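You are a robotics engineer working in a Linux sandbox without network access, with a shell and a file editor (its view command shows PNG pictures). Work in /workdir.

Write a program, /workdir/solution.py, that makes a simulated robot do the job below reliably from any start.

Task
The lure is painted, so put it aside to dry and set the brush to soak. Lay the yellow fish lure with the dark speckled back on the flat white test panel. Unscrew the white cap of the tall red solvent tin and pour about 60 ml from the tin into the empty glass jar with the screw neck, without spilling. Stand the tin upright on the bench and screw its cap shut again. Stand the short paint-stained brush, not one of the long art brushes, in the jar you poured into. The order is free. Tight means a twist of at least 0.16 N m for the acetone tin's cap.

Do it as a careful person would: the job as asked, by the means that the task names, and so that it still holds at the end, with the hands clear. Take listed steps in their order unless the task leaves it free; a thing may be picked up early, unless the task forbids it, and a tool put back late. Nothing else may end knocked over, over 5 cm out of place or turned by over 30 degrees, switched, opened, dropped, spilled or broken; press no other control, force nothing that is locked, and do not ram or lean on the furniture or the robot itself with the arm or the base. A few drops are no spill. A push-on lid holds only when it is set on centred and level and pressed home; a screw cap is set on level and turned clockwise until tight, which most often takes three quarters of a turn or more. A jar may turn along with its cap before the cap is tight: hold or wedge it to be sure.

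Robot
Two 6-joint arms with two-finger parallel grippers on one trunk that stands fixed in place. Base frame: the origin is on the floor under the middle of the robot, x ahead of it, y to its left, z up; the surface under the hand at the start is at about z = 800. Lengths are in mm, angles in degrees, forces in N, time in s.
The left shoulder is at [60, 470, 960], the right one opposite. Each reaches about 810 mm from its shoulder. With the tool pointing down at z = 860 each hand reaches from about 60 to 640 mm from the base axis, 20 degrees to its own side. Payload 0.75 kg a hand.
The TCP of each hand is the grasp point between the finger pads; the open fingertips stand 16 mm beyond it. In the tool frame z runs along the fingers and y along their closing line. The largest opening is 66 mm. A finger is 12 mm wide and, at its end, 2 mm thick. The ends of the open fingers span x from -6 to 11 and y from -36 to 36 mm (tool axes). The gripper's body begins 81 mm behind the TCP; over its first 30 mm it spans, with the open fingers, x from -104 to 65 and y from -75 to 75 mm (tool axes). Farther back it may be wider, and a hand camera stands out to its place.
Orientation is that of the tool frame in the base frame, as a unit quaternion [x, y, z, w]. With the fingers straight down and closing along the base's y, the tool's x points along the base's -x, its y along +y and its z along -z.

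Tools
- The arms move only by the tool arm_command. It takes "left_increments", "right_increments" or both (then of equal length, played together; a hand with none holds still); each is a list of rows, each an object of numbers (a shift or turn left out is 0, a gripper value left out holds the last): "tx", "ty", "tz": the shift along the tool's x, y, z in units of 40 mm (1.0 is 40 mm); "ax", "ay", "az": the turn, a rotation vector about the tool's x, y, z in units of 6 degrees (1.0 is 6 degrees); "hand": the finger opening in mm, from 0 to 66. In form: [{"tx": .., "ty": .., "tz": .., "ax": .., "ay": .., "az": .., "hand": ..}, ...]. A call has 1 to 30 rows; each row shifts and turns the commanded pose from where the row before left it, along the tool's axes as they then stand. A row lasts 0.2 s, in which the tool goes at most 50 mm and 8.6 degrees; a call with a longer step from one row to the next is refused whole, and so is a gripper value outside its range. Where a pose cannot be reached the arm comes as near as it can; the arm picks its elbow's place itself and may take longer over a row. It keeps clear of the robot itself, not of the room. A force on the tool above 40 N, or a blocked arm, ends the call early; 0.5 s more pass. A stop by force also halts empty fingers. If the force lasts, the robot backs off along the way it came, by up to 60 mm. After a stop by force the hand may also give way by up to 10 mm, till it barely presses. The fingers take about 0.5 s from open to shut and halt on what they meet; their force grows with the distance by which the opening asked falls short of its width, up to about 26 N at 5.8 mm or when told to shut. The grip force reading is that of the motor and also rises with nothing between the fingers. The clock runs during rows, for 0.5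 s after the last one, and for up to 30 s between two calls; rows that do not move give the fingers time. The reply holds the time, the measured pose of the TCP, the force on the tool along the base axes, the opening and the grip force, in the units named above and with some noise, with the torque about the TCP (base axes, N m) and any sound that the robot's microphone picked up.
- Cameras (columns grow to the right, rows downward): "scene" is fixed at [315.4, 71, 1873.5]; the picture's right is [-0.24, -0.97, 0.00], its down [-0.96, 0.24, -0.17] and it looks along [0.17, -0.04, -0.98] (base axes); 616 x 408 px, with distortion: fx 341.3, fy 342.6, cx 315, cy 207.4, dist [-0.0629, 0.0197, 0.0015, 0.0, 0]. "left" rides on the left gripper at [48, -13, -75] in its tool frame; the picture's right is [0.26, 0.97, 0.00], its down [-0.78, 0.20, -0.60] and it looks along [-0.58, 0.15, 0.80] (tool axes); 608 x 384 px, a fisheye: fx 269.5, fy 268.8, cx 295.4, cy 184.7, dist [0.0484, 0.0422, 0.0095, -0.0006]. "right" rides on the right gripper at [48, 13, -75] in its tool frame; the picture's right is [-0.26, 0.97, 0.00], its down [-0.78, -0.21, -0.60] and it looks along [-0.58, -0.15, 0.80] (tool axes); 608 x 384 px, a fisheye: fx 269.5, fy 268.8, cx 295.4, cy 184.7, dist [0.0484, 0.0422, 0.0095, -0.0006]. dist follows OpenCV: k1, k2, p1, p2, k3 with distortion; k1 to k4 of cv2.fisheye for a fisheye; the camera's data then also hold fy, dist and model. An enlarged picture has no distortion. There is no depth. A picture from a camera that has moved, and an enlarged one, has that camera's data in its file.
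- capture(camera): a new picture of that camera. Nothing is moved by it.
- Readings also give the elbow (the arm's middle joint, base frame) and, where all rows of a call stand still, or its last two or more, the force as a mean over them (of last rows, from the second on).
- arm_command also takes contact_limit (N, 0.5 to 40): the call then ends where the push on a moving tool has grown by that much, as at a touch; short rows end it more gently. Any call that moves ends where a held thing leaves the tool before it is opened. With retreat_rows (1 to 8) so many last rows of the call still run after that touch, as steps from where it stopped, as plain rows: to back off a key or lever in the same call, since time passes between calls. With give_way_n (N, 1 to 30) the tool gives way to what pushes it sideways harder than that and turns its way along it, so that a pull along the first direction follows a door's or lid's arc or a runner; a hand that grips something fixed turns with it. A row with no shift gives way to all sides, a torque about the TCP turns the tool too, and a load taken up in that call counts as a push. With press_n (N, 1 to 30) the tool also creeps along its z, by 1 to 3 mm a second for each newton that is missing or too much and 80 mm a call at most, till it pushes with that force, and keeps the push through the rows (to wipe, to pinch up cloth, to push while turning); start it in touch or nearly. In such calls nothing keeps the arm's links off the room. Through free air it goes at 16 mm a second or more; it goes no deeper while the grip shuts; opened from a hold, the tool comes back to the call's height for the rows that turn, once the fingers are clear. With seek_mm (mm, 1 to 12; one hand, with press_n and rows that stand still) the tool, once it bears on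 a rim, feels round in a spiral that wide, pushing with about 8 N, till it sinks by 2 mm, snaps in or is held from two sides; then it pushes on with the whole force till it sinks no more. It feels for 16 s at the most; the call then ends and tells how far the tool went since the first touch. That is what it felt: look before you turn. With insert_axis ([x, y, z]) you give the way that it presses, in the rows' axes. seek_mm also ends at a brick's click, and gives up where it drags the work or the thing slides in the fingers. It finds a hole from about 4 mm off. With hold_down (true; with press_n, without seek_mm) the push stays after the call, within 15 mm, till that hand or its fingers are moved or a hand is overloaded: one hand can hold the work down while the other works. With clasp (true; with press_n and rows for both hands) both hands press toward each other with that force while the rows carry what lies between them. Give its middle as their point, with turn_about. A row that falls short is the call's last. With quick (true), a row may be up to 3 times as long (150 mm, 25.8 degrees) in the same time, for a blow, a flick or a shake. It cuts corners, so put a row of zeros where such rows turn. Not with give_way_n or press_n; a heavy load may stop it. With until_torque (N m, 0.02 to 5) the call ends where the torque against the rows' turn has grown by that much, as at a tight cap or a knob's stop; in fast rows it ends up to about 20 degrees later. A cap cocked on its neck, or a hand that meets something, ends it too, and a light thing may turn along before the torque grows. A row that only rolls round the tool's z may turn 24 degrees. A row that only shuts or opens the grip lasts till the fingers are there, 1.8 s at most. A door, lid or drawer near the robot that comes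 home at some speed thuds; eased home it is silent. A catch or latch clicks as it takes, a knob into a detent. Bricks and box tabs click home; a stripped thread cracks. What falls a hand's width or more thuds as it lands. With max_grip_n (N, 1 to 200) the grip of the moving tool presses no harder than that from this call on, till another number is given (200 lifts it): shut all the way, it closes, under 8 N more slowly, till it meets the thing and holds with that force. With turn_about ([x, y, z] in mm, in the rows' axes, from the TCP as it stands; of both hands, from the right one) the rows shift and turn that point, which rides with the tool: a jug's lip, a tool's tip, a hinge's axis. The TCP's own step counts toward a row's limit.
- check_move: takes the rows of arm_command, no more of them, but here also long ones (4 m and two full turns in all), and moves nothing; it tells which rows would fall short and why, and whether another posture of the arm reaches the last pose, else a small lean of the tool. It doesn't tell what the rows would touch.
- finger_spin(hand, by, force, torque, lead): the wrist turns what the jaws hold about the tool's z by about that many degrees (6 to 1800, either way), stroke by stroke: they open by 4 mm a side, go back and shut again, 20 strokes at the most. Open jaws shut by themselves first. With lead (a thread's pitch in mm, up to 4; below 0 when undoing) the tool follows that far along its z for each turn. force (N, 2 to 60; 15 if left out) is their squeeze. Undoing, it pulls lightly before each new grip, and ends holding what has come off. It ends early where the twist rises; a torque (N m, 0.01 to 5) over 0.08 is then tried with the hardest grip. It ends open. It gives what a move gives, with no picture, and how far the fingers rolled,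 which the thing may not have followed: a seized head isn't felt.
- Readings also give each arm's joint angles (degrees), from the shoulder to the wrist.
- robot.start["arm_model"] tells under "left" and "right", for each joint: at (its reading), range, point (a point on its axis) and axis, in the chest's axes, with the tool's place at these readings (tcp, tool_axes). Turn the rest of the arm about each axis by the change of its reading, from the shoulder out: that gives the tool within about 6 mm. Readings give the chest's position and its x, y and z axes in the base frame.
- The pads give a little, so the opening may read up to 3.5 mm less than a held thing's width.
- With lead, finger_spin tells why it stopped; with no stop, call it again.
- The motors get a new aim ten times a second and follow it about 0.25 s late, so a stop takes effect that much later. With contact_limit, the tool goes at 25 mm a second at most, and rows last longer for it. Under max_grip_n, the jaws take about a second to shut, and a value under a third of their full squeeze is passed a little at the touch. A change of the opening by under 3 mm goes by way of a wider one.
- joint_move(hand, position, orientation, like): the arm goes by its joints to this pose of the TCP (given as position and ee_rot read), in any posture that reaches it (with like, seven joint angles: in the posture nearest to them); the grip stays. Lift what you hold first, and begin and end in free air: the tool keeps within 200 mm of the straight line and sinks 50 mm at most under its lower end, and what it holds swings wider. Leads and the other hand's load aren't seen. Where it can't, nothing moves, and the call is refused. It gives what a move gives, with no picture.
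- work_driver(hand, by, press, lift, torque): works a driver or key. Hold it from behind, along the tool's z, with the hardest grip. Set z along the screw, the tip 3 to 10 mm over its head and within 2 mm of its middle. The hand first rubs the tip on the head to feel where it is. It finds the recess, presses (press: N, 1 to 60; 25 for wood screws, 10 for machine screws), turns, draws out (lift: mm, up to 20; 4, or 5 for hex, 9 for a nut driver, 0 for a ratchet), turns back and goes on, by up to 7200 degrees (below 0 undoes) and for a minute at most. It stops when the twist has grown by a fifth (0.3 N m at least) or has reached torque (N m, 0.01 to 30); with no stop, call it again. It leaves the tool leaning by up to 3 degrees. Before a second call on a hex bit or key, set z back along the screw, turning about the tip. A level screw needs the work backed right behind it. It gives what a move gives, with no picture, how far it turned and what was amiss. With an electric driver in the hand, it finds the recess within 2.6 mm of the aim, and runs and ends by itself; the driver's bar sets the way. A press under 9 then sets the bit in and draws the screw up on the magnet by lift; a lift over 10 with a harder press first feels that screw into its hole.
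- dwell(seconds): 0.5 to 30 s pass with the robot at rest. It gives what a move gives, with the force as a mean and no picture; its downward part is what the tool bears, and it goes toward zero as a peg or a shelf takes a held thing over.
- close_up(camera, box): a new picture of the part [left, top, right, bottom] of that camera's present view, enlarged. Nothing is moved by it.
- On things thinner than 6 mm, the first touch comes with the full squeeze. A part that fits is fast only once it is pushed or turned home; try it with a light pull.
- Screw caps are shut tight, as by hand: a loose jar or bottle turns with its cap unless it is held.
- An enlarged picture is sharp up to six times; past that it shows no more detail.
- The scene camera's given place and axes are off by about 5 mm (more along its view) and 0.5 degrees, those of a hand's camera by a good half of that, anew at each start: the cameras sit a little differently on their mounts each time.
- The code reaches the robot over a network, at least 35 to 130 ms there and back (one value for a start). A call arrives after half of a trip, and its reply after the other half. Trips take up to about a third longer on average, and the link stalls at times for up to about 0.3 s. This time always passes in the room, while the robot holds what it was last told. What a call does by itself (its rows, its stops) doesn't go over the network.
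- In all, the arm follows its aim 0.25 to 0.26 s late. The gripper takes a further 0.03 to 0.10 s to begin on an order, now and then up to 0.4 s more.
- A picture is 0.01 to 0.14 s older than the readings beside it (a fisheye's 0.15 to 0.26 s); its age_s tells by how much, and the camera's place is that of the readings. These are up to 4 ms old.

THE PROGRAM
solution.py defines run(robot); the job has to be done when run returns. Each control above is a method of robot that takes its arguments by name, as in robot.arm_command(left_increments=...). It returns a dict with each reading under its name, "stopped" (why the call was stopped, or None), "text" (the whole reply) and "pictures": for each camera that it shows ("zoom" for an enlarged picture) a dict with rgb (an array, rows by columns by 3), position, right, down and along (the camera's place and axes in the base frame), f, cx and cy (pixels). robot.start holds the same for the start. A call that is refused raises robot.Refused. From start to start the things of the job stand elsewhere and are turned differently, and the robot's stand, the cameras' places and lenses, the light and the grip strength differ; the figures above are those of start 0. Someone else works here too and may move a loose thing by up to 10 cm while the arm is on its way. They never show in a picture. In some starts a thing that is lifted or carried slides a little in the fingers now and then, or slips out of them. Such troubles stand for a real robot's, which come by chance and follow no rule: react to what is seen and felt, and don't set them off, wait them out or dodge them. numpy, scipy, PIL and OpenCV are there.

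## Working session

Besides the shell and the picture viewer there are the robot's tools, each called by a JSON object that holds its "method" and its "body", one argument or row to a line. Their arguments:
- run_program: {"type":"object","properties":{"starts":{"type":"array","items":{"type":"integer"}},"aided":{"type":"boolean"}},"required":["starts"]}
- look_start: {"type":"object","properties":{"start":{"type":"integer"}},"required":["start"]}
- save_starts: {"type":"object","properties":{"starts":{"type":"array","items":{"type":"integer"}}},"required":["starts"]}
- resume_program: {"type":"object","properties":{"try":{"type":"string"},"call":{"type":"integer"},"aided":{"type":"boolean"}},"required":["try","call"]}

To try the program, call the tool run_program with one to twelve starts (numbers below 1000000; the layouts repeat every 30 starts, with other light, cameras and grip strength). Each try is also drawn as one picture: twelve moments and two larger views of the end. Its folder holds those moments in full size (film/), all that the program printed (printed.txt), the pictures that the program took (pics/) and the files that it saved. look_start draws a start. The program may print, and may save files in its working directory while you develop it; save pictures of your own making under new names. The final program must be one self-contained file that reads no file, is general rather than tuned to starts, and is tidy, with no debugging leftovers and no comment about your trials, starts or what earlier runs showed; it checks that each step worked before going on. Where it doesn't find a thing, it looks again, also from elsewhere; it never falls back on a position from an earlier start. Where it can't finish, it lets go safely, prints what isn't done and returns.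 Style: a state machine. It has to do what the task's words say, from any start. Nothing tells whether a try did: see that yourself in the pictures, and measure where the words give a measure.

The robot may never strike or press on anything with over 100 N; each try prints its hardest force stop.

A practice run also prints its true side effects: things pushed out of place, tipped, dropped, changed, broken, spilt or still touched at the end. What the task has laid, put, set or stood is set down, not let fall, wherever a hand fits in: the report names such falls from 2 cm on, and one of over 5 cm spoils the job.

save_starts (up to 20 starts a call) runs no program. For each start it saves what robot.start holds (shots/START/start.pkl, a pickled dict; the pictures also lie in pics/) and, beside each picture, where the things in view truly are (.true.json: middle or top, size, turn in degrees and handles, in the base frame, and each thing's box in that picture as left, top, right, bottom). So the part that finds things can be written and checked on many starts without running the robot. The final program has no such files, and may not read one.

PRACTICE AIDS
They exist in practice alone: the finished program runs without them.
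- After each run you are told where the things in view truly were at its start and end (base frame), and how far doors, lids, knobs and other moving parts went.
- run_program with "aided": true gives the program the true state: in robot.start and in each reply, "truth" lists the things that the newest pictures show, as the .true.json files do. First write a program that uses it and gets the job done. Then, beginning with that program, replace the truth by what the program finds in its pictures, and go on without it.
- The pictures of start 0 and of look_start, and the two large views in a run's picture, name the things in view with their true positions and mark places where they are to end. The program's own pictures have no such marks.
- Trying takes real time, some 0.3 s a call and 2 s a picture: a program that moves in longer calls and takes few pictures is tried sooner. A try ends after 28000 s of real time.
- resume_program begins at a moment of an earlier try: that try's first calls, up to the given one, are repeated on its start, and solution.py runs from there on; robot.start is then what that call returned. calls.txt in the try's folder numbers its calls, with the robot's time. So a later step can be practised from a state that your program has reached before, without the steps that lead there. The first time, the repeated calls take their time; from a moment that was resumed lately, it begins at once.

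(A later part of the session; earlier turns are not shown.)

View /workdir/runs/037_start100/film.png

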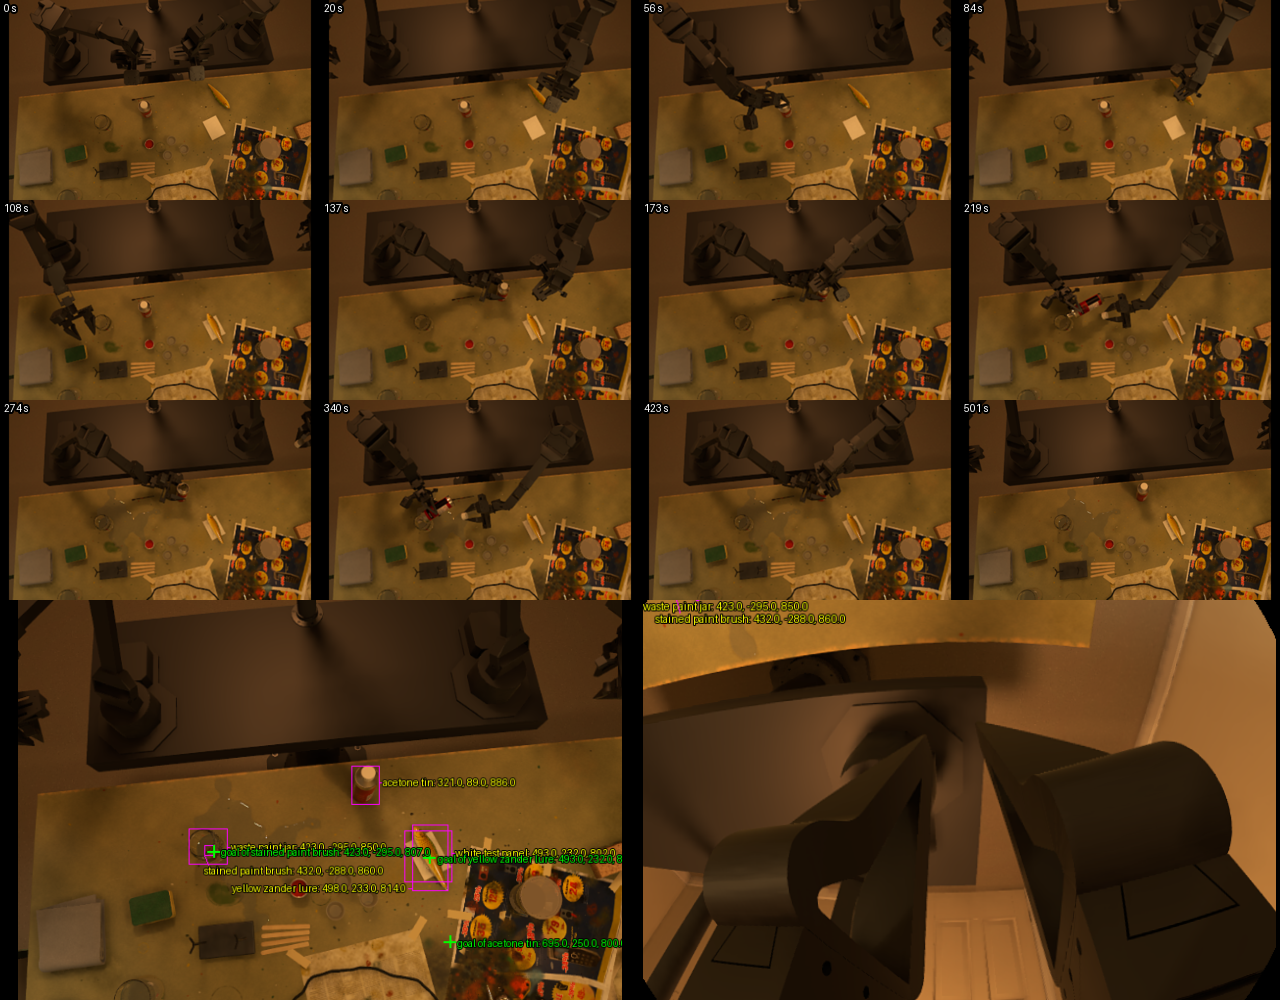

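```bash
cd /workdir; ls runs/037_start100 runs/037_start100/pics | head -150
```

```text
runs/037_start100:
calls.txt
film
film.png
pics
printed.txt
solution.py

runs/037_start100/pics:
000_left.json
000_left.png
000_right.json
000_right.png
000_scene.json
000_scene.png
009_scene.json
009_scene.png
010_zoom.json
010_zoom.png
011_zoom.json
011_zoom.png
012_zoom.json
012_zoom.png
013_zoom.json
013_zoom.png
014_zoom.json
014_zoom.png
015_zoom.json
015_zoom.png
016_zoom.json
016_zoom.png
017_zoom.json
017_zoom.png
020_left.json
020_left.png
022_left.json
022_left.png
025_left.json
025_left.png
027_left.json
027_left.png
030_left.json
030_left.png
034_right.json
034_right.png
036_right.json
036_right.png
039_right.json
039_right.png
041_right.json
041_right.png
044_right.json
044_right.png
046_zoom.json
046_zoom.png
048_zoom.json
048_zoom.png
051_left.json
051_left.png
055_left.json
055_left.png
071_zoom.json
071_zoom.png
072_zoom.json
072_zoom.png
073_zoom.json
073_zoom.png
079_right.json
079_right.png
081_right.json
081_right.png
103_left.json
103_left.png
105_left.json
105_left.png
118_left.json
118_left.png
131_zoom.json
131_zoom.png
139_zoom.json
139_zoom.png
141_left.json
141_left.png
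143_zoom.json
143_zoom.png
144_zoom.json
144_zoom.png
146_zoom.json
146_zoom.png
147_zoom.json
147_zoom.png
149_zoom.json
149_zoom.png
150_zoom.json
150_zoom.png
152_zoom.json
152_zoom.png
153_zoom.json
153_zoom.png
155_zoom.json
155_zoom.png
156_zoom.json
156_zoom.png
159_zoom.json
159_zoom.png
160_zoom.json
160_zoom.png
162_zoom.json
162_zoom.png
163_zoom.json
163_zoom.png
165_zoom.json
165_zoom.png
166_zoom.json
166_zoom.png
168_zoom.json
168_zoom.png
169_zoom.json
169_zoom.png
171_zoom.json
171_zoom.png
172_zoom.json
172_zoom.png
174_zoom.json
174_zoom.png
175_zoom.json
175_zoom.png
177_zoom.json
177_zoom.png
178_zoom.json
178_zoom.png
181_zoom.json
181_zoom.png
182_zoom.json
182_zoom.png
184_zoom.json
184_zoom.png
186_zoom.json
186_zoom.png
188_zoom.json
188_zoom.png
190_zoom.json
190_zoom.png
192_zoom.json
192_zoom.png
194_zoom.json
194_zoom.png
215_zoom.json
215_zoom.png
223_zoom.json
```

```bash
cd /workdir && cat src/40_job.py
```

```text
# ---------------------------------------------------------------- the job

SEARCHED = (190, -540), (800, 580)      # the part of the bench that the hands can reach
WOUND = 166.0                           # how far the wrist rolls either way
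THREAD = 3.7                            # pitch of the cap's thread
PORTION = 60.0                          # ml to pour
ML_PER_DEGREE, AFTERFLOW = 13.0, 8.0    # ml that a further degree gives, and that the same tilt gives again
WAIST = 85.0                            # the height at which the tin is held
CAP_TOP, LIP = np.array([[0.0, 0, 175], [0, -12, 172]])     # in the tin's frame

# Half the size and the height of what shows from above, and the least scores (see Match)
# at which a thing counts as found anywhere and as still in its place.
Kind = namedtuple("Kind", "half top whole part")
KINDS = {
    "lure": Kind(90, 10, 0.6, 0.88), "panel": Kind(65, 4, 0.55, 0.85), "brush": Kind(60, 3, 0.57, 0.5),
    "tin": Kind(45, 175, 0.55, 0.85), "jar": Kind(40, 100, 0.2, 0.86),
}


def square(centre, half, *heights):
    return np.array([[centre[0] + x, centre[1] + y, z] for x in (-half, half) for y in (-half, half) for z in heights])


def backed(T, by):
    """The tool pose drawn back level, away from where the fingers point."""
    return shifted(T, -by * unit(at_height(T[:3, 2], 0)))


def pouring(jar, yaw, tilt):
    """The tin's pose, tipped to the right of the heading yaw, with its lip just over the jar's middle."""
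    s, c = np.sin(np.radians(tilt)), np.cos(np.radians(tilt))
    height = 110 + 26 * c + 13 * s + max(0, 36 - 26 * s + 13 * c) * c / s
    axes = rot([0, 0, yaw]) @ rot([tilt, 0, 0])
    return pose(jar + 2 * heading(yaw - 90) + height * UP - axes @ LIP, axes)


class Bench:
    """What every step needs: the arms, the cameras and the places of the things."""

    def __init__(self, robot):
        self.link = Link(robot)
        chest = np.array(robot.start["chest position"])
        self.rig = Rig({side: Chain(robot.start["arm_model"][side], chest) for side in ("left", "right")})
        arms = {side: Arm(self.link, self.rig, side) for side in ("left", "right")}
        self.left, self.right = arms["left"], arms["right"]
        self.eyes, self.space = Eyes(self.link, self.rig, arms), Space(arms)
        self.things = self.space.things
        self.missed = {}        # where a thing was looked for in vain
        self.overview = None    # the bench as it looked at first
        self.safe = 0.0         # from this x on, a thing is well away from the bench's edge and the robot
        self.done = set()

    def park(self, arm):
        """Takes the arm out of the scene camera's view."""
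        q = arm.solve(pose([230, -560 * arm.chain.sign, 1110], aim(0, 90)))
        q[5] = np.clip(arm.q[5], -WOUND, WOUND)
        if abs(arm.q - q).max() > 8:
            self.space.go(arm, q)

    def survey(self):
        """Enlarged pictures of the whole work area from the scene camera."""
        views = [self.eyes.look("scene")]
        for y in (-400, -130, 140, 410):
            views.append(self.eyes.zoom("scene", square([640, y], 140, BENCH)))
            views.append(self.eyes.zoom("scene", square([360, y], 145, BENCH, BENCH + 140 * (abs(y) < 200))))
        return [view for view in views if view]

    def from_above(self, name, reach=25):
        """An enlarged picture of the place where a thing should be."""
        kind = KINDS[name]
        view = self.eyes.zoom("scene", square(self.things[name][:3, 3], kind.half + reach, BENCH + kind.top))
        return Sight(view or self.eyes.look("scene"))

    def sights(self, name):
        """Ever wider looks for a thing: where it was, all over the bench, then with the hand cameras."""
        if name in self.things:
            centre = self.things[name][:2, 3]
            for reach in (25, 120):
                yield self.from_above(name, reach), centre - reach, centre + reach
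        yield Sight(*self.survey()), *SEARCHED
        for arm in (self.left, self.right):
            if arm.held != "tin":
                for x, y in ((380, 280), (330, 100)):
                    point = [x, -y * arm.chain.sign, 1050]
                    self.space.go(arm, arm.solve(pose(point, aim(arm.facing(point), 85))))
                    yield Sight(self.eyes.look(arm.side)), *SEARCHED

    def spot(self, name, sight, low, high):
        """Whether the thing shows between two corners; notes its pose."""
        matches = sight.search(name, low, high)
        found = bool(matches) and matches[0].whole > KINDS[name].whole
        if found:
            self.things[name] = matches[0].T
        return found

    def locate(self, name):
        if not any(self.spot(name, *look) for look in self.sights(name)):
            raise Trouble(f"the {name} is nowhere to be seen")
        return self.things[name]

    def shows(self, name, sight):
        """Whether at least a part of the thing shows in its place; refines its pose."""
        look, turn = LOOKS[name]
        match = sight.fit(look, self.things[name], [12, 12, 0, 0, 0, 6 * bool(turn)], steps=13)
        if match.part > KINDS[name].part:
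            self.things[name] = match.T
        return match.part > KINDS[name].part

    def miss(self, name):
        """A thing does not show in its place. If it proved to be unmoved the last time, it is just hidden."""
        before, self.missed[name] = self.missed.get(name), self.things[name]
        if before is None or gap(before, self.things[name])[0] > 10:
            raise Trouble(f"the {name} is not where it was")

    def confirm(self, name, sight):
        if not self.shows(name, sight):
            self.miss(name)
        return self.things[name]

    def cluttered(self, point):
        """The share of the surroundings of a point that did not look like the bare bench."""
        bare = self.overview.sample(grid(np.arange(330, 480, 10), np.arange(-400, 400, 20), BENCH))[0]
        offsets = np.linspace(-40, 40, 9)
        colours = self.overview.sample(grid(point[0] + offsets, point[1] + offsets, BENCH))[0] - np.median(bare, (0, 1))
        return np.mean((abs(colours @ BLUE) > 0.2) | (abs(colours @ RED) > 0.12) | (colours @ BRIGHT < -0.7))

    def free_spots(self, ys, step):
        """Points on the bench, away from its edge, with the cost of putting something there."""
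        points = grid(self.safe + np.arange(10, 171, step), np.arange(*ys, step), BENCH).reshape(-1, 3)
        return [(200 * self.cluttered(point), point) for point in points]

    def clasp(self, arm, name, T, least, most):
        """Shuts the hand on the thing at the pose T and checks the width."""
        opening = arm.width
        if arm.grip(0) or not least < arm.width < most:
            arm.grip(opening)
            raise Trouble(f"the {arm.side} hand has not got the {name}")
        arm.held, arm.hold, arm.firm = name, inverse(arm.T) @ T, 0.7 * least
        self.things.pop(name, None)

    def release(self, arm, opening):
        name, T = arm.held, arm.load
        if arm.holding():
            arm.ease()
        arm.grip(opening)
        arm.held = None
        if name in KINDS:
            self.things[name] = flat(T[:3, 3], bearing(T[:3, 0]))

    def put_down(self, arm):
        """Lowers a load that can't be brought to its place onto a free spot of the bench."""
        def spots():
            for cost, point in self.free_spots((-320, 321), 40):
                cost += norm(point - arm.load[:3, 3]) / 50
                for yaw in range(0, 360, 45):
                    T = flat(point, yaw, BENCH + 19 * (arm.held == "cap")) @ inverse(arm.hold)
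                    yield cost + self.space.strain(arm, [shifted(T, 70 * UP), T], opening=60), T

        T = cheapest(spots(), f"put down the {arm.held}")
        self.space.go(arm, arm.solve(shifted(T, 70 * UP)))
        arm.sink(shifted(T, 6 * UP))
        arm.touch(1.5, 13)

    def withdraw(self, arm):
        """Empties the hand and parks the arm."""
        if arm.holding():
            self.put_down(arm)
        if arm.held:
            self.release(arm, arm.width + 20)
        self.park(arm)

    def take_stock(self, views):
        self.overview = Sight(*(self.eyes.place("scene", view) for view in views))
        xs = np.arange(360, STAND[0] + 38, -2)
        level = np.median(self.overview.sample(grid(xs, np.arange(-400, 401, 10), BENCH))[0] @ BRIGHT, 1)
        self.safe = 62 + max(xs[level < level[0] - 0.4], default=xs[-1])
        for name in KINDS:
            self.spot(name, self.overview, *SEARCHED)
        for index, match in enumerate(self.overview.search("cup", *SEARCHED, count=6)):
            if match.whole > 0.3:
                self.things[f"cup {index}"] = match.T

    def calibrate(self):
        """Maps the bench, and learns the arms' errors from how the hand cameras see it."""
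        for arm in (self.left, self.right):
            self.park(arm)
        views = self.survey()
        self.rig.map = BenchMap(views)
        self.take_stock(views)
        for arm in (self.left, self.right):
            matched = 0
            for y, z, yaw, pitch, roll in [(250, 1050, 0, 85, 0), (100, 1070, -35, 50, -100), (100, 1070, 35, 50, 100),
                                           (100, 1070, 0, 60, 160), (50, 1090, 0, 25, 90)]:
                point = [400, -y * arm.chain.sign, z]
                self.space.go(arm, arm.solve(pose(point, aim(arm.facing(point) + yaw, pitch, roll))))
                matched += self.eyes.look(arm.side).marks > 0
            self.park(arm)
            if matched < 3:
                raise Trouble(f"the {arm.side} camera's pictures do not match the bench")
        self.take_stock(views)
        return "find_lure"


class LureSteps(Bench):
    """The left hand lays the lure on the panel."""

    def lure_places(self, hold):
        """Tool poses that lay the lure's centre of mass on the panel's middle, with their costs."""
        panel = self.things["panel"]
        for turn in range(0, 360, 12):
            T = panel @ twist([0, 0, 4, 0, 0, turn]) @ pose([8, 0, 0]) @ inverse(hold)
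            cost = self.space.strain(self.left, [shifted(T, 70 * UP), T], ignore=("lure", "panel"),
                                     opening=60, load=("lure", hold))
            yield cost + 8 * np.sin(np.radians(turn)) ** 2, T

    def lure_grips(self, lure):
        """Tool poses in the lure's frame that take it round its body, with their costs."""
        for pitch in (90, 78, 66, 54, 44):
            for yaw, roll in ((0, 0), (180, 0), (0, 180), (180, 180))[:2 if pitch == 90 else 4]:
                axes = aim(yaw, pitch, roll)
                grip = pose([-13, 2, 9] - 10 * axes[:, 2], axes)
                T = lure @ grip
                cost = self.space.strain(self.left, [shifted(T, 100 * UP), T], ignore=("lure", "panel"), opening=64)
                if cost < np.inf:
                    placing = min(option[0] for option in self.lure_places(inverse(grip)))
                    yield cost + placing + (90 - pitch) / 4, grip

    def find_lure(self):
        """Finds the lure and the panel, and sees whether the one lies on the other."""
        self.withdraw(self.left)
        lure = self.locate("lure")
        if "panel" not in self.things or not self.shows("panel", self.from_above("panel")):
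            self.locate("panel")
        if norm(apply(inverse(self.things["panel"]) @ lure, [-8, 0, 0])) > 20:
            return "pick_lure"
        self.done.add("lure")
        return "take_tin"

    def pick_lure(self):
        arm, lure = self.left, self.things["lure"]
        grip = cheapest(self.lure_grips(lure), "pick up the lure")
        arm.grip(64)
        self.space.go(arm, arm.solve(shifted(lure @ grip, 100 * UP)))
        lure = self.confirm("lure", Sight(self.eyes.look("left")))
        arm.sink(shifted(lure @ grip, 22 * UP))
        self.confirm("lure", Sight(self.eyes.look("left", learn=False)))
        arm.move(lure @ grip, speed=40)
        self.clasp(arm, "lure", lure, 30, 46)
        arm.move(shifted(arm.T, 70 * UP), speed=70)
        return "lay_lure"

    def lay_lure(self):
        arm = self.left
        arm.check_hold()
        T = cheapest(self.lure_places(arm.hold), "lay down the lure")
        self.space.go(arm, arm.solve(shifted(T, 70 * UP)))
        arm.check_hold()
        arm.sink(shifted(T, 12 * UP))
        arm.move(shifted(T, -1.5 * UP), speed=30)
        if arm.T[2, 3] < T[2, 3] + 5:
            self.release(arm, 58)
        else:
            print("Something is in the way of the lure's ends.")
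            for x in (-95, 95):
                self.things[f"cup {len(self.things) + 10}"] = arm.load @ pose([x, 0, 0])
        arm.move(shifted(T, 70 * UP), speed=70)
        return "lay_lure" if arm.held else "find_lure"


class TinSteps(Bench):
    """The right hand takes, stands and leaves the tin."""

    stands = ()     # a spot where the tin has stood safely

    def cap_is_off(self):
        tin = self.right.load if self.right.held else self.things["tin"]
        return self.left.holding() and norm(apply(inverse(tin), self.left.load[:3, 3]) - CAP_TOP) > 25

    def cap_strain(self, foot):
        axes = aim(self.left.facing(foot), 90)
        return self.space.strain(self.left, [pose(foot + z * UP, axes) for z in (235, 174)], ignore=("tin",))

    def tin_grip(self, foot, turn=0, pitch=8, height=WAIST):
        """A tool pose that holds the tin standing at foot, with the cost of reaching in from the side."""
        T = pose(foot + height * UP, aim(self.right.facing(foot) + turn, pitch)) @ pose([0, 0, 6])
        cost = self.space.strain(self.right, [backed(T, 90), backed(T, 45), T], ignore=("tin",), opening=66,
                                 load=(None, None))
        return cost + turn ** 2 / 100, T

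    def work_spots(self):
        """Tool poses that stand the held tin where both hands can work on it, with their costs."""
        arm = self.right
        for cost, foot in self.free_spots((0, 241), 20) + [(max(0, self.safe - foot[0]), foot) for foot in self.stands]:
            cost += self.cap_strain(foot) + norm(foot - arm.load[:3, 3]) / 50
            if cost < np.inf:
                T = flat(foot, arm.facing(foot)) @ inverse(arm.hold)
                yield cost + self.space.strain(arm, [T], opening=66) + self.tin_grip(foot)[0], T

    def ground_tin(self):
        """Carries the tin to a work spot and presses it lightly onto the bench."""
        arm = self.right
        T = cheapest(self.work_spots(), "stand the tin")
        self.space.carry(arm, shifted(T, 18 * UP), T[2, 3] + 22)
        arm.check_hold()
        arm.nudge(shifted(T, 8 * UP))
        arm.touch(3, 22)
        self.stands = [(T @ arm.hold)[:3, 3]]

    def regrip_tin(self):
        """Lets the grounded tin right itself, and holds it again where it was held before it slid."""
        arm = self.right
        self.release(arm, 60)
        if abs(arm.T[2, 3] - BENCH - WAIST) > 7:
            arm.move(pose(at_height(arm.T[:3, 3], BENCH + WAIST), arm.T), speed=40)
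< truncated lines 315-429 >
... arm = self.left
        for _ in range(6):
            if self.cap_is_off():
                return "seat_cap" if "pour" in self.done else "pour"
            self.grip_cap(-WOUND, 0.7)
            self.seat = arm.T[2, 3] + THREAD * self.screwed / 360
            stopped = arm.roll(-2 * WOUND, 8.4, THREAD)
            self.screwed = max(0.0, self.screwed - arm.q[5] - WOUND)
            if not stopped and not self.screwed:
                arm.move(shifted(arm.T, 14 * UP), speed=25)
                if apply(inverse(self.right.load), arm.load[:3, 3])[2] > CAP_TOP[2] + 12:
                    arm.move(shifted(arm.T, 40 * UP), speed=50)
        raise Trouble("the cap does not come off")

    def seat_cap(self):
        """Sets the held cap onto the neck, down to the start of the thread."""
        arm, tin = self.left, self.right.load
        arm.check_hold()
        self.right.check_hold()
        self.space.go(arm, arm.solve(self.over_cap(apply(tin, [0, 0, 222]), WOUND) @ pose([-24, 0, 0])))
        sight = Sight(self.eyes.look("left"))
        cap = sight.fit(cap_look(16, 100), arm.load, [5, 2, 6, 0, 10, 0], FINE, trust=0.12)
        neck = sight.fit(np.vstack([edge(*circle(11.5, 172, 36), -2 * BRIGHT), edge(*circle(26, 146, 36))]),
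                         pose(tin[:3, 3]), [14, 14, 6, 0, 0, 0], FINE, 17, trust=0.03)
        if min(cap.part, neck.part) < 0.6:
            raise Trouble("the cap and the neck do not show")
        mouth = apply(inverse(arm.T) @ cap.T, [0, 0, -19])
        T = self.over_cap(apply(neck.T, [0, 0, 172]), WOUND) @ pose(-mouth)
        T[2, 3] = self.seat + 16
        arm.sink(T, 40)
        arm.settle(T, 2, 1)
        for radius in (3.5, 5, 6.5, 8, 9, 0):
            arm.touch(1.5, arm.T[2, 3] - self.seat + 6, lag=2.2)
            if arm.T[2, 3] < self.seat + 3.5:
                arm.ease(-1.3)
                return "tighten"
            if radius:
                arm.stir(T[:3, 3], radius)
                arm.ease(-1)
        arm.move(shifted(arm.T, 30 * UP), speed=40)
        raise Trouble("the cap has not found the neck")

    def tighten(self):
        """Turns the cap till it resists, and a fresh grip meets that twist again at once."""
        if self.cap_is_off():
            return "seat_cap"
        arm, met, sunk = self.left, False, 0.0
        for stroke in range(7):
            if stroke or not arm.holding():
                self.grip_cap(arm.q[5] if met and arm.q[5] > -100 else WOUND, -1)
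            before, height = arm.q[5], arm.T[2, 3]
            stopped = arm.roll(40 if met else before + WOUND, 2 if met else 6, THREAD, until_torque=0.27)
            self.screwed += before - arm.q[5]
            sunk += height - arm.T[2, 3]
            again, met = met and before - arm.q[5] < 25, "torque" in (stopped or "")
            if again and met:
                if self.screwed < 240 or sunk < 2.2:
                    print("The cap has jammed before it was down.")
                    return "uncap"
                self.done.add("cap")
                return "leave_tin"
        raise Trouble("the cap does not come tight")


class PourSteps(TinSteps):
    """The right hand pours, while the left camera watches the level in the jar."""

    poured = 0.0
    way_back = ()   # tool poses that right the tin beside the jar

    def pour_ways(self, jar):
        """Headings of the pouring hand, each with its poses from upright to fully tipped, and their costs."""
        arm = self.right
        for turn in range(-60, 61, 6):
            yaw = arm.facing(jar) + turn
            tins = [flat(jar + 100 * heading(yaw + 90), yaw, BENCH + 30), shifted(pouring(jar, yaw, 60), 15 * UP),
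                    pouring(jar, yaw, 70), pouring(jar, yaw, 100)]
            poses = [T @ inverse(arm.hold) for T in tins]
            poses.insert(1, between(poses[0], poses[1], 0.5))
            yield self.space.strain(arm, poses, ignore=("jar",)) + turn ** 2 / 150, (yaw, poses)

    def lookouts(self, jar, sweep):
        """Poses of the left hand whose camera sees the jar's floor from low down, with their costs."""
        arm = self.left
        bodies = [np.vstack(self.space.body(self.right, self.right.solve(T))) for T in sweep]
        for distance in (240, 300, 360, 420):
            for side in range(54, 150, 8):
                axes = aim(side + 180, 24)
                eye = jar + distance * heading(side) + max(92, 0.27 * distance) * UP
                T = pose(eye - axes @ [48, -13, -75], axes)
                cost = self.space.strain(arm, [T])
                if cost < np.inf and apart(np.vstack(self.space.body(arm, arm.solve(T))), np.vstack(bodies)) > 25:
                    watched = jar + 30 * heading(side + np.array([-90, 0, 90])) + [[0], [25], [0]] * UP
                    rays = np.pad(np.linspace(watched, eye, 16).reshape(-1, 3), ((0, 0), (0, 1)))
                    free = min(self.space.clearance(rays, ("jar", "brush", "panel")),
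                               apart(rays, np.vstack(bodies[2:])))
                    yield cost + 4 * max(0, 8 - free) + abs(distance - 300) / 30, T

    def check_aim(self, jar, yaw):
        """Sees from above that the jar still stands there, and how the tipped tin lies in the hand."""
        arm = self.right
        view = self.eyes.zoom("scene", square(jar + 55 * heading(yaw + 90), 110, BENCH + 120))
        sight = Sight(view or self.eyes.look("scene"))
        if norm(self.confirm("jar", sight)[:3, 3] - jar) > 5:
            raise Trouble("the jar has moved")
        look = tin_side_look(apply(inverse(arm.load), sight.eye))
        match = sight.fit(look, arm.load, [18, 0, 30, 0, 14, 0], (2.5, 1.5, 0.8), 15, pivot=WAIST * UP)
        if match.whole > 0.35 and norm(apply(match.T, LIP) - apply(arm.load, LIP)) > 2.5:
            arm.hold = inverse(arm.T) @ match.T
        if inverse(arm.hold)[2, 3] > WAIST + 14:
            raise Trouble("the tin has slid so far that the fingers would meet the jar")

    def tip(self, jar, yaw):
        """Tips the tin in small steps, and back again, till the settled level shows the portion."""
        arm = self.right

        def glance():
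            view = self.eyes.zoom("left", square(jar, 42, BENCH - 16, BENCH + 64)) or self.eyes.look("left")
            return Sight(view), placed(arm.load, BALLS["tin"])

        def level(tilt, spin, rest):
            arm.move(pouring(jar, yaw, tilt) @ inverse(arm.hold), spin=spin, rest=rest)
            arm.check_hold()
            return max(gauge.read(*glance()), settled)

        self.eyes.look("left")
        gauge, tilt, gain, settled = Gauge(jar, *glance()), 60.0, 0.0, self.poured
        while self.poured < PORTION - 3:
            if tilt > 98:
                raise Trouble("the level in the jar does not rise")
            if self.poured < 5 or (gain < 1 and tilt < 80):
                self.check_aim(jar, yaw)
                tilt += np.clip((84 - tilt) / 3, 1.5, 8)
            else:
                tilt += np.clip((PORTION - self.poured - gain) / ML_PER_DEGREE, 0.3, 1.5)
            before, self.poured = self.poured, level(tilt, 5, 3)
            gain = max(0.0, self.poured - before)
        for _ in range(5):
            self.poured = settled = level(tilt - 4, 15, 7)
            if settled > PORTION - 6:
                return
            tilt += (PORTION - settled - AFTERFLOW) / ML_PER_DEGREE
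            level(tilt, 5, 3)
        raise Trouble("the level in the jar stays too low")

    def pour(self):
        arm = self.right
        self.park(self.left)
        jar = self.locate("jar")[:3, 3]
        yaw, sweep = cheapest(self.pour_ways(jar), "pour into the jar")
        lookout = cheapest(self.lookouts(jar, sweep), "watch the jar")
        self.space.carry(arm, sweep[0], sweep[0][2, 3])
        self.space.go(self.left, self.left.solve(lookout))
        arm.check_hold()
        if norm(self.confirm("jar", self.from_above("jar"))[:3, 3] - jar) > 3:
            raise Trouble("the jar has moved")
        self.way_back = [sweep[3], sweep[2], sweep[0]]
        arm.move(sweep[2], spin=20, rest=1)
        self.tip(jar, yaw)
        self.done.add("pour")
        return "stand_tin"

    def stand_tin(self):
        """Rights the tin and stands it on the bench, still holding it."""
        arm = self.right
        arm.check_hold()
        if angle(arm.load[:3, 2], UP) > 20:
            arm.move(self.way_back[0], spin=12)
            arm.move(*self.way_back[1:], spin=25)
        self.park(self.left)
        self.ground_tin()
        self.regrip_tin()
        arm.touch(3, 7)
        return "seat_cap" if "pour" in self.done else "pour"


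class BrushSteps(Bench):
    """The right hand stands the brush in the jar, bristles down."""

    bare_jar = None     # the jar from above, without the brush

    def brush_places(self, hold):
        """Pairs of tool poses, with the bristles over the jar and on its floor, and their costs."""
        arm, jar = self.right, self.things["jar"][:3, 3]
        crook = angle(hold[:3, 0], [0, 0, 1])
        pitch = max(90 - crook, min(20, 106 - crook))
        for turn in range(-75, 76, 15):
            axes = aim(arm.facing(jar) + turn, pitch, 0 if hold[0, 0] > 0 else 180)
            middle, tip = apply(hold, [[0, 0, 3], [58.5, 0, 3]]) @ axes.T
            poses = pose(jar + 123 * UP - tip, axes), pose(jar + 8 * UP - at_height(middle, tip[2]), axes)
            cost = self.space.strain(arm, poses, ignore=("jar", "brush"), opening=20, load=("brush", hold))
            yield cost + max(0, 30 - pitch) + turn ** 2 / 500, poses

    def brush_grips(self, brush):
        """Tool poses in the brush's frame that pinch the end of its handle, with their costs."""
        for pitch in (48, 56, 64, 72, 80, 90, 100):
            for roll in (0, 180):
                axes = aim(0, pitch, roll)
                grip = pose([-42, 0, 3] - 13.5 * axes[:, 2] - 2 * axes[:, 0], axes)
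                T = brush @ grip
                cost = self.space.strain(self.right, [shifted(T, 70 * UP), T], ignore=("brush",), opening=22)
                if cost < np.inf:
                    yield cost + min(option[0] for option in self.brush_places(inverse(grip))), grip

    def find_jar(self):
        self.park(self.right)
        self.locate("jar")
        self.bare_jar = self.from_above("jar")
        return "soak_brush"

    def pick_brush(self):
        arm = self.right
        self.withdraw(arm)
        self.find_jar()
        brush = self.locate("brush")
        self.park(self.left)
        grip = cheapest(self.brush_grips(brush), "pick up the brush")
        arm.grip(22)
        self.space.go(arm, arm.solve(shifted(brush @ grip, 70 * UP)))
        brush = self.confirm("brush", Sight(self.eyes.look("right")))
        inward = 2.5 * brush[0, 1] * brush[:3, 1] * ((brush @ grip)[0, 3] < self.safe - 30)
        arm.sink(shifted(brush @ grip, inward + 4 * UP))
        arm.touch(0.9, 13)
        bottom = arm.T[2, 3]
        arm.ease(0.7)
        if arm.T[2, 3] > bottom + 1.5:
            arm.touch(0.9, arm.T[2, 3] - bottom + 3, lag=2)
            arm.ease()
        self.clasp(arm, "brush", shifted(brush, inward), 0.8, 9)
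        away = max(0, self.safe - brush[0, 3])
        lift = [shifted(arm.T, by) for by in ([0, 0, 14], [away, 0, 25], [away, 0, 70])]
        clear = self.space.strain(arm, lift[1:]) < np.inf
        arm.move(*(lift if clear else [shifted(arm.T, 70 * UP)]), speed=60)
        return "soak_brush"

    def soak_brush(self):
        arm = self.right
        if not arm.holding():
            return "pick_brush"
        above, inside = cheapest(self.brush_places(arm.hold), "bring the brush to the jar")
        self.space.go(arm, arm.solve(above))
        jar = self.things["jar"][:3, 3]
        if norm(self.confirm("jar", self.from_above("jar"))[:3, 3] - jar) > 5:
            raise Trouble("the jar has moved")
        arm.settle(above, 3)
        arm.check_hold()
        arm.move(inside, speed=50)
        return "leave_brush"

    def leave_brush(self):
        """Lets go of the brush, and looks from above for its dark handle in the jar."""
        arm, jar = self.right, self.things["jar"][:3, 3]
        arm.grip(18)
        arm.held = None
        arm.move(shifted(backed(arm.T, 25), 20 * UP), shifted(backed(arm.T, 30), 80 * UP), speed=50)
        self.park(arm)
        cells = grid(jar[0] + np.arange(-40, 40, 0.5), jar[1] + np.arange(-40, 40, 0.5), BENCH + 70)
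        old, new = (sight.sample(cells)[0] @ np.float32(BRIGHT) for sight in (self.bare_jar, self.from_above("jar")))
        if np.sum(new - np.median(new) < cv2.erode(old, disc(3)) - np.median(old) - 0.2) < 100:
            raise Trouble("the brush does not show in the jar")
        self.done.add("brush")
        return "let_go"


class Job(LureSteps, CapSteps, PourSteps, BrushSteps):
    """The state machine. Each state is a method that gives the next state."""

    # state: how often it may be entered, the state after trouble in it, the state when it is given up
    STATES = {
        "calibrate": (3, "calibrate", "let_go"),
        "find_lure": (6, "find_lure", "take_tin"),
        "pick_lure": (5, "find_lure", "take_tin"),
        "lay_lure": (5, "find_lure", "take_tin"),
        "take_tin": (7, "take_tin", "leave_tin"),
        "uncap": (5, "take_tin", "tighten"),
        "pour": (4, "stand_tin", "seat_cap"),
        "stand_tin": (6, "take_tin", "leave_tin"),
        "seat_cap": (7, "seat_cap", "leave_tin"),
        "tighten": (4, "uncap", "leave_tin"),
        "leave_tin": (2, "leave_tin", "pick_brush"),
        "pick_brush": (7, "pick_brush", "let_go"),
        "soak_brush": (10, "find_jar", "let_go"),
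        "find_jar": (5, "find_jar", "let_go"),
        "leave_brush": (4, "pick_brush", "let_go"),
        "let_go": (2, "let_go", "end"),
    }
    GOALS = {
        "lure": "laying the lure on the panel", "pour": "pouring the solvent", "cap": "screwing the cap shut",
        "tin": "standing the tin on the bench", "brush": "standing the brush in the jar",
    }

    def let_go(self):
        for arm in (self.left, self.right):
            self.withdraw(arm)
        return "end"

    def step(self, state):
        return getattr(self, state)()

    def work(self, state="calibrate"):
        visits = Counter()
        while state != "end":
            most, after_trouble, instead = self.STATES[state]
            visits[state] += 1
            try:
                state = self.step(state) if visits[state] <= most else instead
            except (Trouble, ArithmeticError, LookupError, TypeError, ValueError, cv2.error) as trouble:
                print(f"{state}: {trouble}")
                state = after_trouble
        print(f"The jar holds about {self.poured:.0f} ml.")
        for goal, words in self.GOALS.items():
            if goal not in self.done:
                print(f"Not done: {words}.")


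def run(robot):
    Job(robot).work()
```

```bash
cd /workdir && sed -n 100,225p runs/037_start100/calls.txt | cut -c1-200; cat dev/mont.py; ls runs/037_start100/film; cd runs/037_start100/pics; python3 /workdir/dev/mont.py 2>/dev/null
```

```text
100 166.1 s arm_command
101 166.9 s arm_command
102 173.4 s arm_command
103 176.0 s arm_command
104 177.4 s arm_command
105 178.9 s arm_command
106 184.7 s arm_command
107 184.8 s close_up
108 189.7 s arm_command
109 196.3 s arm_command
110 197.9 s arm_command
111 199.0 s joint_move
112 199.8 s joint_move
113 202.3 s arm_command
114 202.4 s close_up
115 206.6 s arm_command
116 206.7 s capture
117 206.8 s close_up
118 207.0 s close_up
119 210.1 s arm_command
120 210.1 s close_up
121 210.2 s close_up
122 212.8 s arm_command
123 212.8 s close_up
124 212.9 s close_up
125 215.0 s arm_command
126 215.1 s close_up
127 215.2 s close_up
128 217.0 s arm_command
129 217.1 s close_up
130 217.2 s close_up
131 218.9 s arm_command
132 219.0 s close_up
133 219.1 s close_up
134 220.8 s arm_command
135 220.8 s close_up
136 220.9 s close_up
137 222.6 s arm_command
138 222.7 s close_up
139 222.8 s close_up
140 224.5 s arm_command
141 224.5 s close_up
142 224.6 s close_up
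143 226.3 s arm_command
144 226.4 s close_up
145 226.5 s close_up
146 228.2 s arm_command
147 228.3 s close_up
148 228.4 s close_up
149 230.1 s arm_command
150 230.1 s close_up
151 230.2 s close_up
152 232.0 s arm_command
153 232.0 s close_up
154 232.2 s close_up
155 233.9 s arm_command
156 233.9 s close_up
157 235.4 s arm_command
158 235.4 s close_up
159 237.1 s arm_command
160 237.1 s close_up
161 238.7 s arm_command
162 238.8 s close_up
163 240.4 s arm_command
164 240.5 s close_up
165 241.9 s arm_command
166 242.0 s close_up
167 245.2 s arm_command
168 248.8 s arm_command
169 251.6 s arm_command
170 252.7 s joint_move
171 253.5 s joint_move
172 260.1 s arm_command
173 261.5 s arm_command
174 266.2 s arm_command
175 267.4 s arm_command
176 268.2 s arm_command
177 268.9 s arm_command
178 269.9 s arm_command
179 271.1 s arm_command
180 272.6 s arm_command
181 274.3 s arm_command
182 275.1 s arm_command
183 275.9 s arm_command
184 275.9 s close_up
185 280.9 s arm_command
186 287.6 s arm_command
187 289.1 s arm_command
188 290.2 s joint_move
189 291.0 s joint_move
190 293.6 s arm_command
191 293.7 s close_up
192 297.9 s arm_command
193 297.9 s capture
194 298.2 s close_up
195 298.3 s close_up
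196 301.6 s arm_command
197 301.6 s close_up
198 301.8 s close_up
199 304.2 s arm_command
200 304.3 s close_up
201 304.4 s close_up
202 306.6 s arm_command
203 306.7 s close_up
204 306.8 s close_up
205 308.7 s arm_command
206 308.7 s close_up
207 308.9 s close_up
208 310.5 s arm_command
209 310.6 s close_up
210 312.2 s arm_command
211 312.3 s close_up
212 313.9 s arm_command
213 314.0 s close_up
214 315.6 s arm_command
215 315.7 s close_up
216 317.3 s arm_command
217 317.4 s close_up
218 319.0 s arm_command
219 319.1 s close_up
220 320.7 s arm_command
221 320.8 s close_up
222 322.4 s arm_command
223 322.4 s close_up
224 324.1 s arm_command
225 324.1 s close_up
import sys,cv2,numpy as np,glob
def mont(files,out,cols=3,w=616,h=411,label=True):
    ims=[]
    for f in files:
        im=cv2.imread(f) if isinstance(f,str) else f
        s=min(w/im.shape[1],h/im.shape[0]); im=cv2.resize(im,None,fx=s,fy=s,interpolation=cv2.INTER_AREA if s<1 else cv2.INTER_CUBIC)
        c=np.zeros((h,w,3),np.uint8); c[:im.shape[0],:im.shape[1]]=im[:h,:w]
        if label and isinstance(f,str): cv2.putText(c,'/'.join(f.split('/')[-3:])[-36:].replace('pics/',''),(3,12),0,0.4,(255,255,255),1)
        ims.append(c)
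    while len(ims)%cols: ims.append(np.zeros((h,w,3),np.uint8))
    cv2.imwrite(out,np.vstack([np.hstack(ims[i:i+cols]) for i in range(0,len(ims),cols)]))
if __name__=='__main__':
    cols,w,h=map(int,sys.argv[1:4]); mont(sys.argv[4:],'/workdir/view/m.png',cols,w,h)
00_0s.png
01_20s.png
02_56s.png
03_84s.png
04_108s.png
05_137s.png
06_173s.png
07_219s.png
08_274s.png
09_340s.png
10_423s.png
11_501s.png
```

```bash
cd /workdir && sed -n 312,432p src/40_job.py
```

```text
        self.release(arm, 60)
        if abs(arm.T[2, 3] - BENCH - WAIST) > 7:
            arm.move(pose(at_height(arm.T[:3, 3], BENCH + WAIST), arm.T), speed=40)
        self.clasp(arm, "tin", self.things["tin"], 43, 55)

    def let_go_of_tin(self):
        arm = self.right
        if arm.holding() and arm.load[2, 3] > BENCH + 6:
            self.ground_tin()
        if arm.held:
            self.release(arm, 66)
        if "tin" in self.things and norm((self.things["tin"] - arm.T)[:2, 3]) < 70 and arm.T[2, 3] < BENCH + 180:
            arm.move(backed(arm.T, 85), speed=60)
        self.park(arm)

    def tin_ahead(self, tin):
        """The standing tin's pose as the right camera sees it."""
        view = self.eyes.look("right")
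        look = tin_side_look(apply(inverse(tin), view.eye))
        look = look[view.holds(view.project(apply(tin, look[:, 2])))]
        match = Sight(view).fit(look, tin, [12, 15, 0, 0, 0, 0], steps=13) if len(look) > 20 else Match(tin, 0, 0)
        if match.whole > 0.35:
            return match.T
        self.miss("tin")
        return tin

    def take_tin(self):
        """Takes the tin from the side; where things are in the way, it first moves it with a steep grip."""
        arm = self.right
        opened = self.left.holding() and self.cap_is_off()
        if self.left.held and not opened:
            self.release(self.left, 50)
        self.park(self.left)
        self.let_go_of_tin()
        foot = (self.things["tin"] if opened else self.locate("tin"))[:3, 3]
        options = []
        for turn in range(-60, 61, 10):
            cost, T = self.tin_grip(foot, turn, 45, 122)
            options += [self.tin_grip(foot, turn), (cost + 45, T)]
        T = cheapest(options, "take hold of the tin")
        tin, steep = flat(foot, bearing(T[:3, 2])), T[2, 2] < -0.5
        grip = inverse(tin) @ T
        arm.grip(66)
        self.space.go(arm, arm.solve(backed(T, 90)))
        tin = self.tin_ahead(tin)
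        arm.move(backed(tin @ grip, 56), speed=70, rest=1)
        tin = self.tin_ahead(tin)
        arm.settle(backed(tin @ grip, 54), 2.5)
        arm.move(tin @ grip, speed=50)
        arm.settle(tin @ grip, 1.5)
        self.clasp(arm, "tin", tin, 43, 55)
        arm.hold[1, 3] = 0.0
        self.stands = [foot]
        if steep or foot[0] < self.safe or self.cap_strain(foot) > 6:
            self.ground_tin()
            if steep:
                return "take_tin"
            self.regrip_tin()
        arm.touch(3, 7)
        return "uncap"

    def leave_tin(self):
        """Takes both hands off the tin, and sees whether it stands with its cap on."""
        if self.left.held and not self.cap_is_off():
            self.release(self.left, 50)
        self.park(self.left)
        self.let_go_of_tin()
        self.withdraw(self.left)
        self.locate("tin")
        self.done.add("tin")
        return "pick_brush"


class CapSteps(TinSteps):
    """The left hand works the cap, while the right hand holds the tin on the bench."""

    screwed = 540.0     # how far the cap is turned down from the start of the thread
    seat = 0.0          # the tool's height when the cap in its grip is at the start of the thread

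    def over_cap(self, top, wrist):
        """The left tool's pose straight over a point, with its wrist rolled that far."""
        q = self.left.solve(pose(top, aim(self.left.facing(top), 90)))
        if q is None:
            raise Trouble("the left hand can't reach the cap")
        return self.left.forward(np.r_[q[:5], wrist])

    def cap_top(self, near, within):
        """Where the left camera sees the middle of the cap's top."""
        sight = Sight(self.eyes.look("left"))
        T = flat(near, bearing(sight.eye - near), near[2])
        match = sight.fit(cap_look(), T, [within, within, 7, 0, 0, 0], FINE, 13, trust=0.06)
        if match.part < 0.5:
            raise Trouble("the cap is not where it should be")
        return match.T[:3, 3]

    def grip_cap(self, wrist, lean):
        """Takes a fresh, centred grip on the cap, with the wrist rolled that far."""
        arm = self.left
        self.right.check_hold()
        top = apply(self.right.load, CAP_TOP + 2 * UP)
        self.release(arm, 50)
        if norm(arm.T[:3, 3] - top) < 20:
            top = at_height(arm.T[:3, 3], min(arm.T[2, 3] + 2, top[2] + 5))
            arm.move(pose(top + 6 * UP, arm.T), speed=40)
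            arm.roll(arm.chain.sign * (wrist - arm.q[5]), 22)
            arm.follow([], rest=1)
        else:
            self.space.go(arm, arm.solve(self.over_cap(top + 45 * UP, wrist)))
            top = self.cap_top(top, 14)
            arm.move(self.over_cap(top + 7 * UP, wrist), speed=50, rest=1)
        top = self.cap_top(top, 7)
        arm.settle(self.over_cap(top - UP, wrist), 2, 5)
        self.clasp(arm, "cap", flat(top, bearing(arm.T[:3, 0]), top[2]), 26, 33)
        arm.ease(lean)

    def uncap(self):
        """Undoes the cap stroke by stroke, till it follows a light pull."""
        arm = self.left
        for _ in range(6):
            if self.cap_is_off():
                return "seat_cap" if "pour" in self.done else "pour"
```

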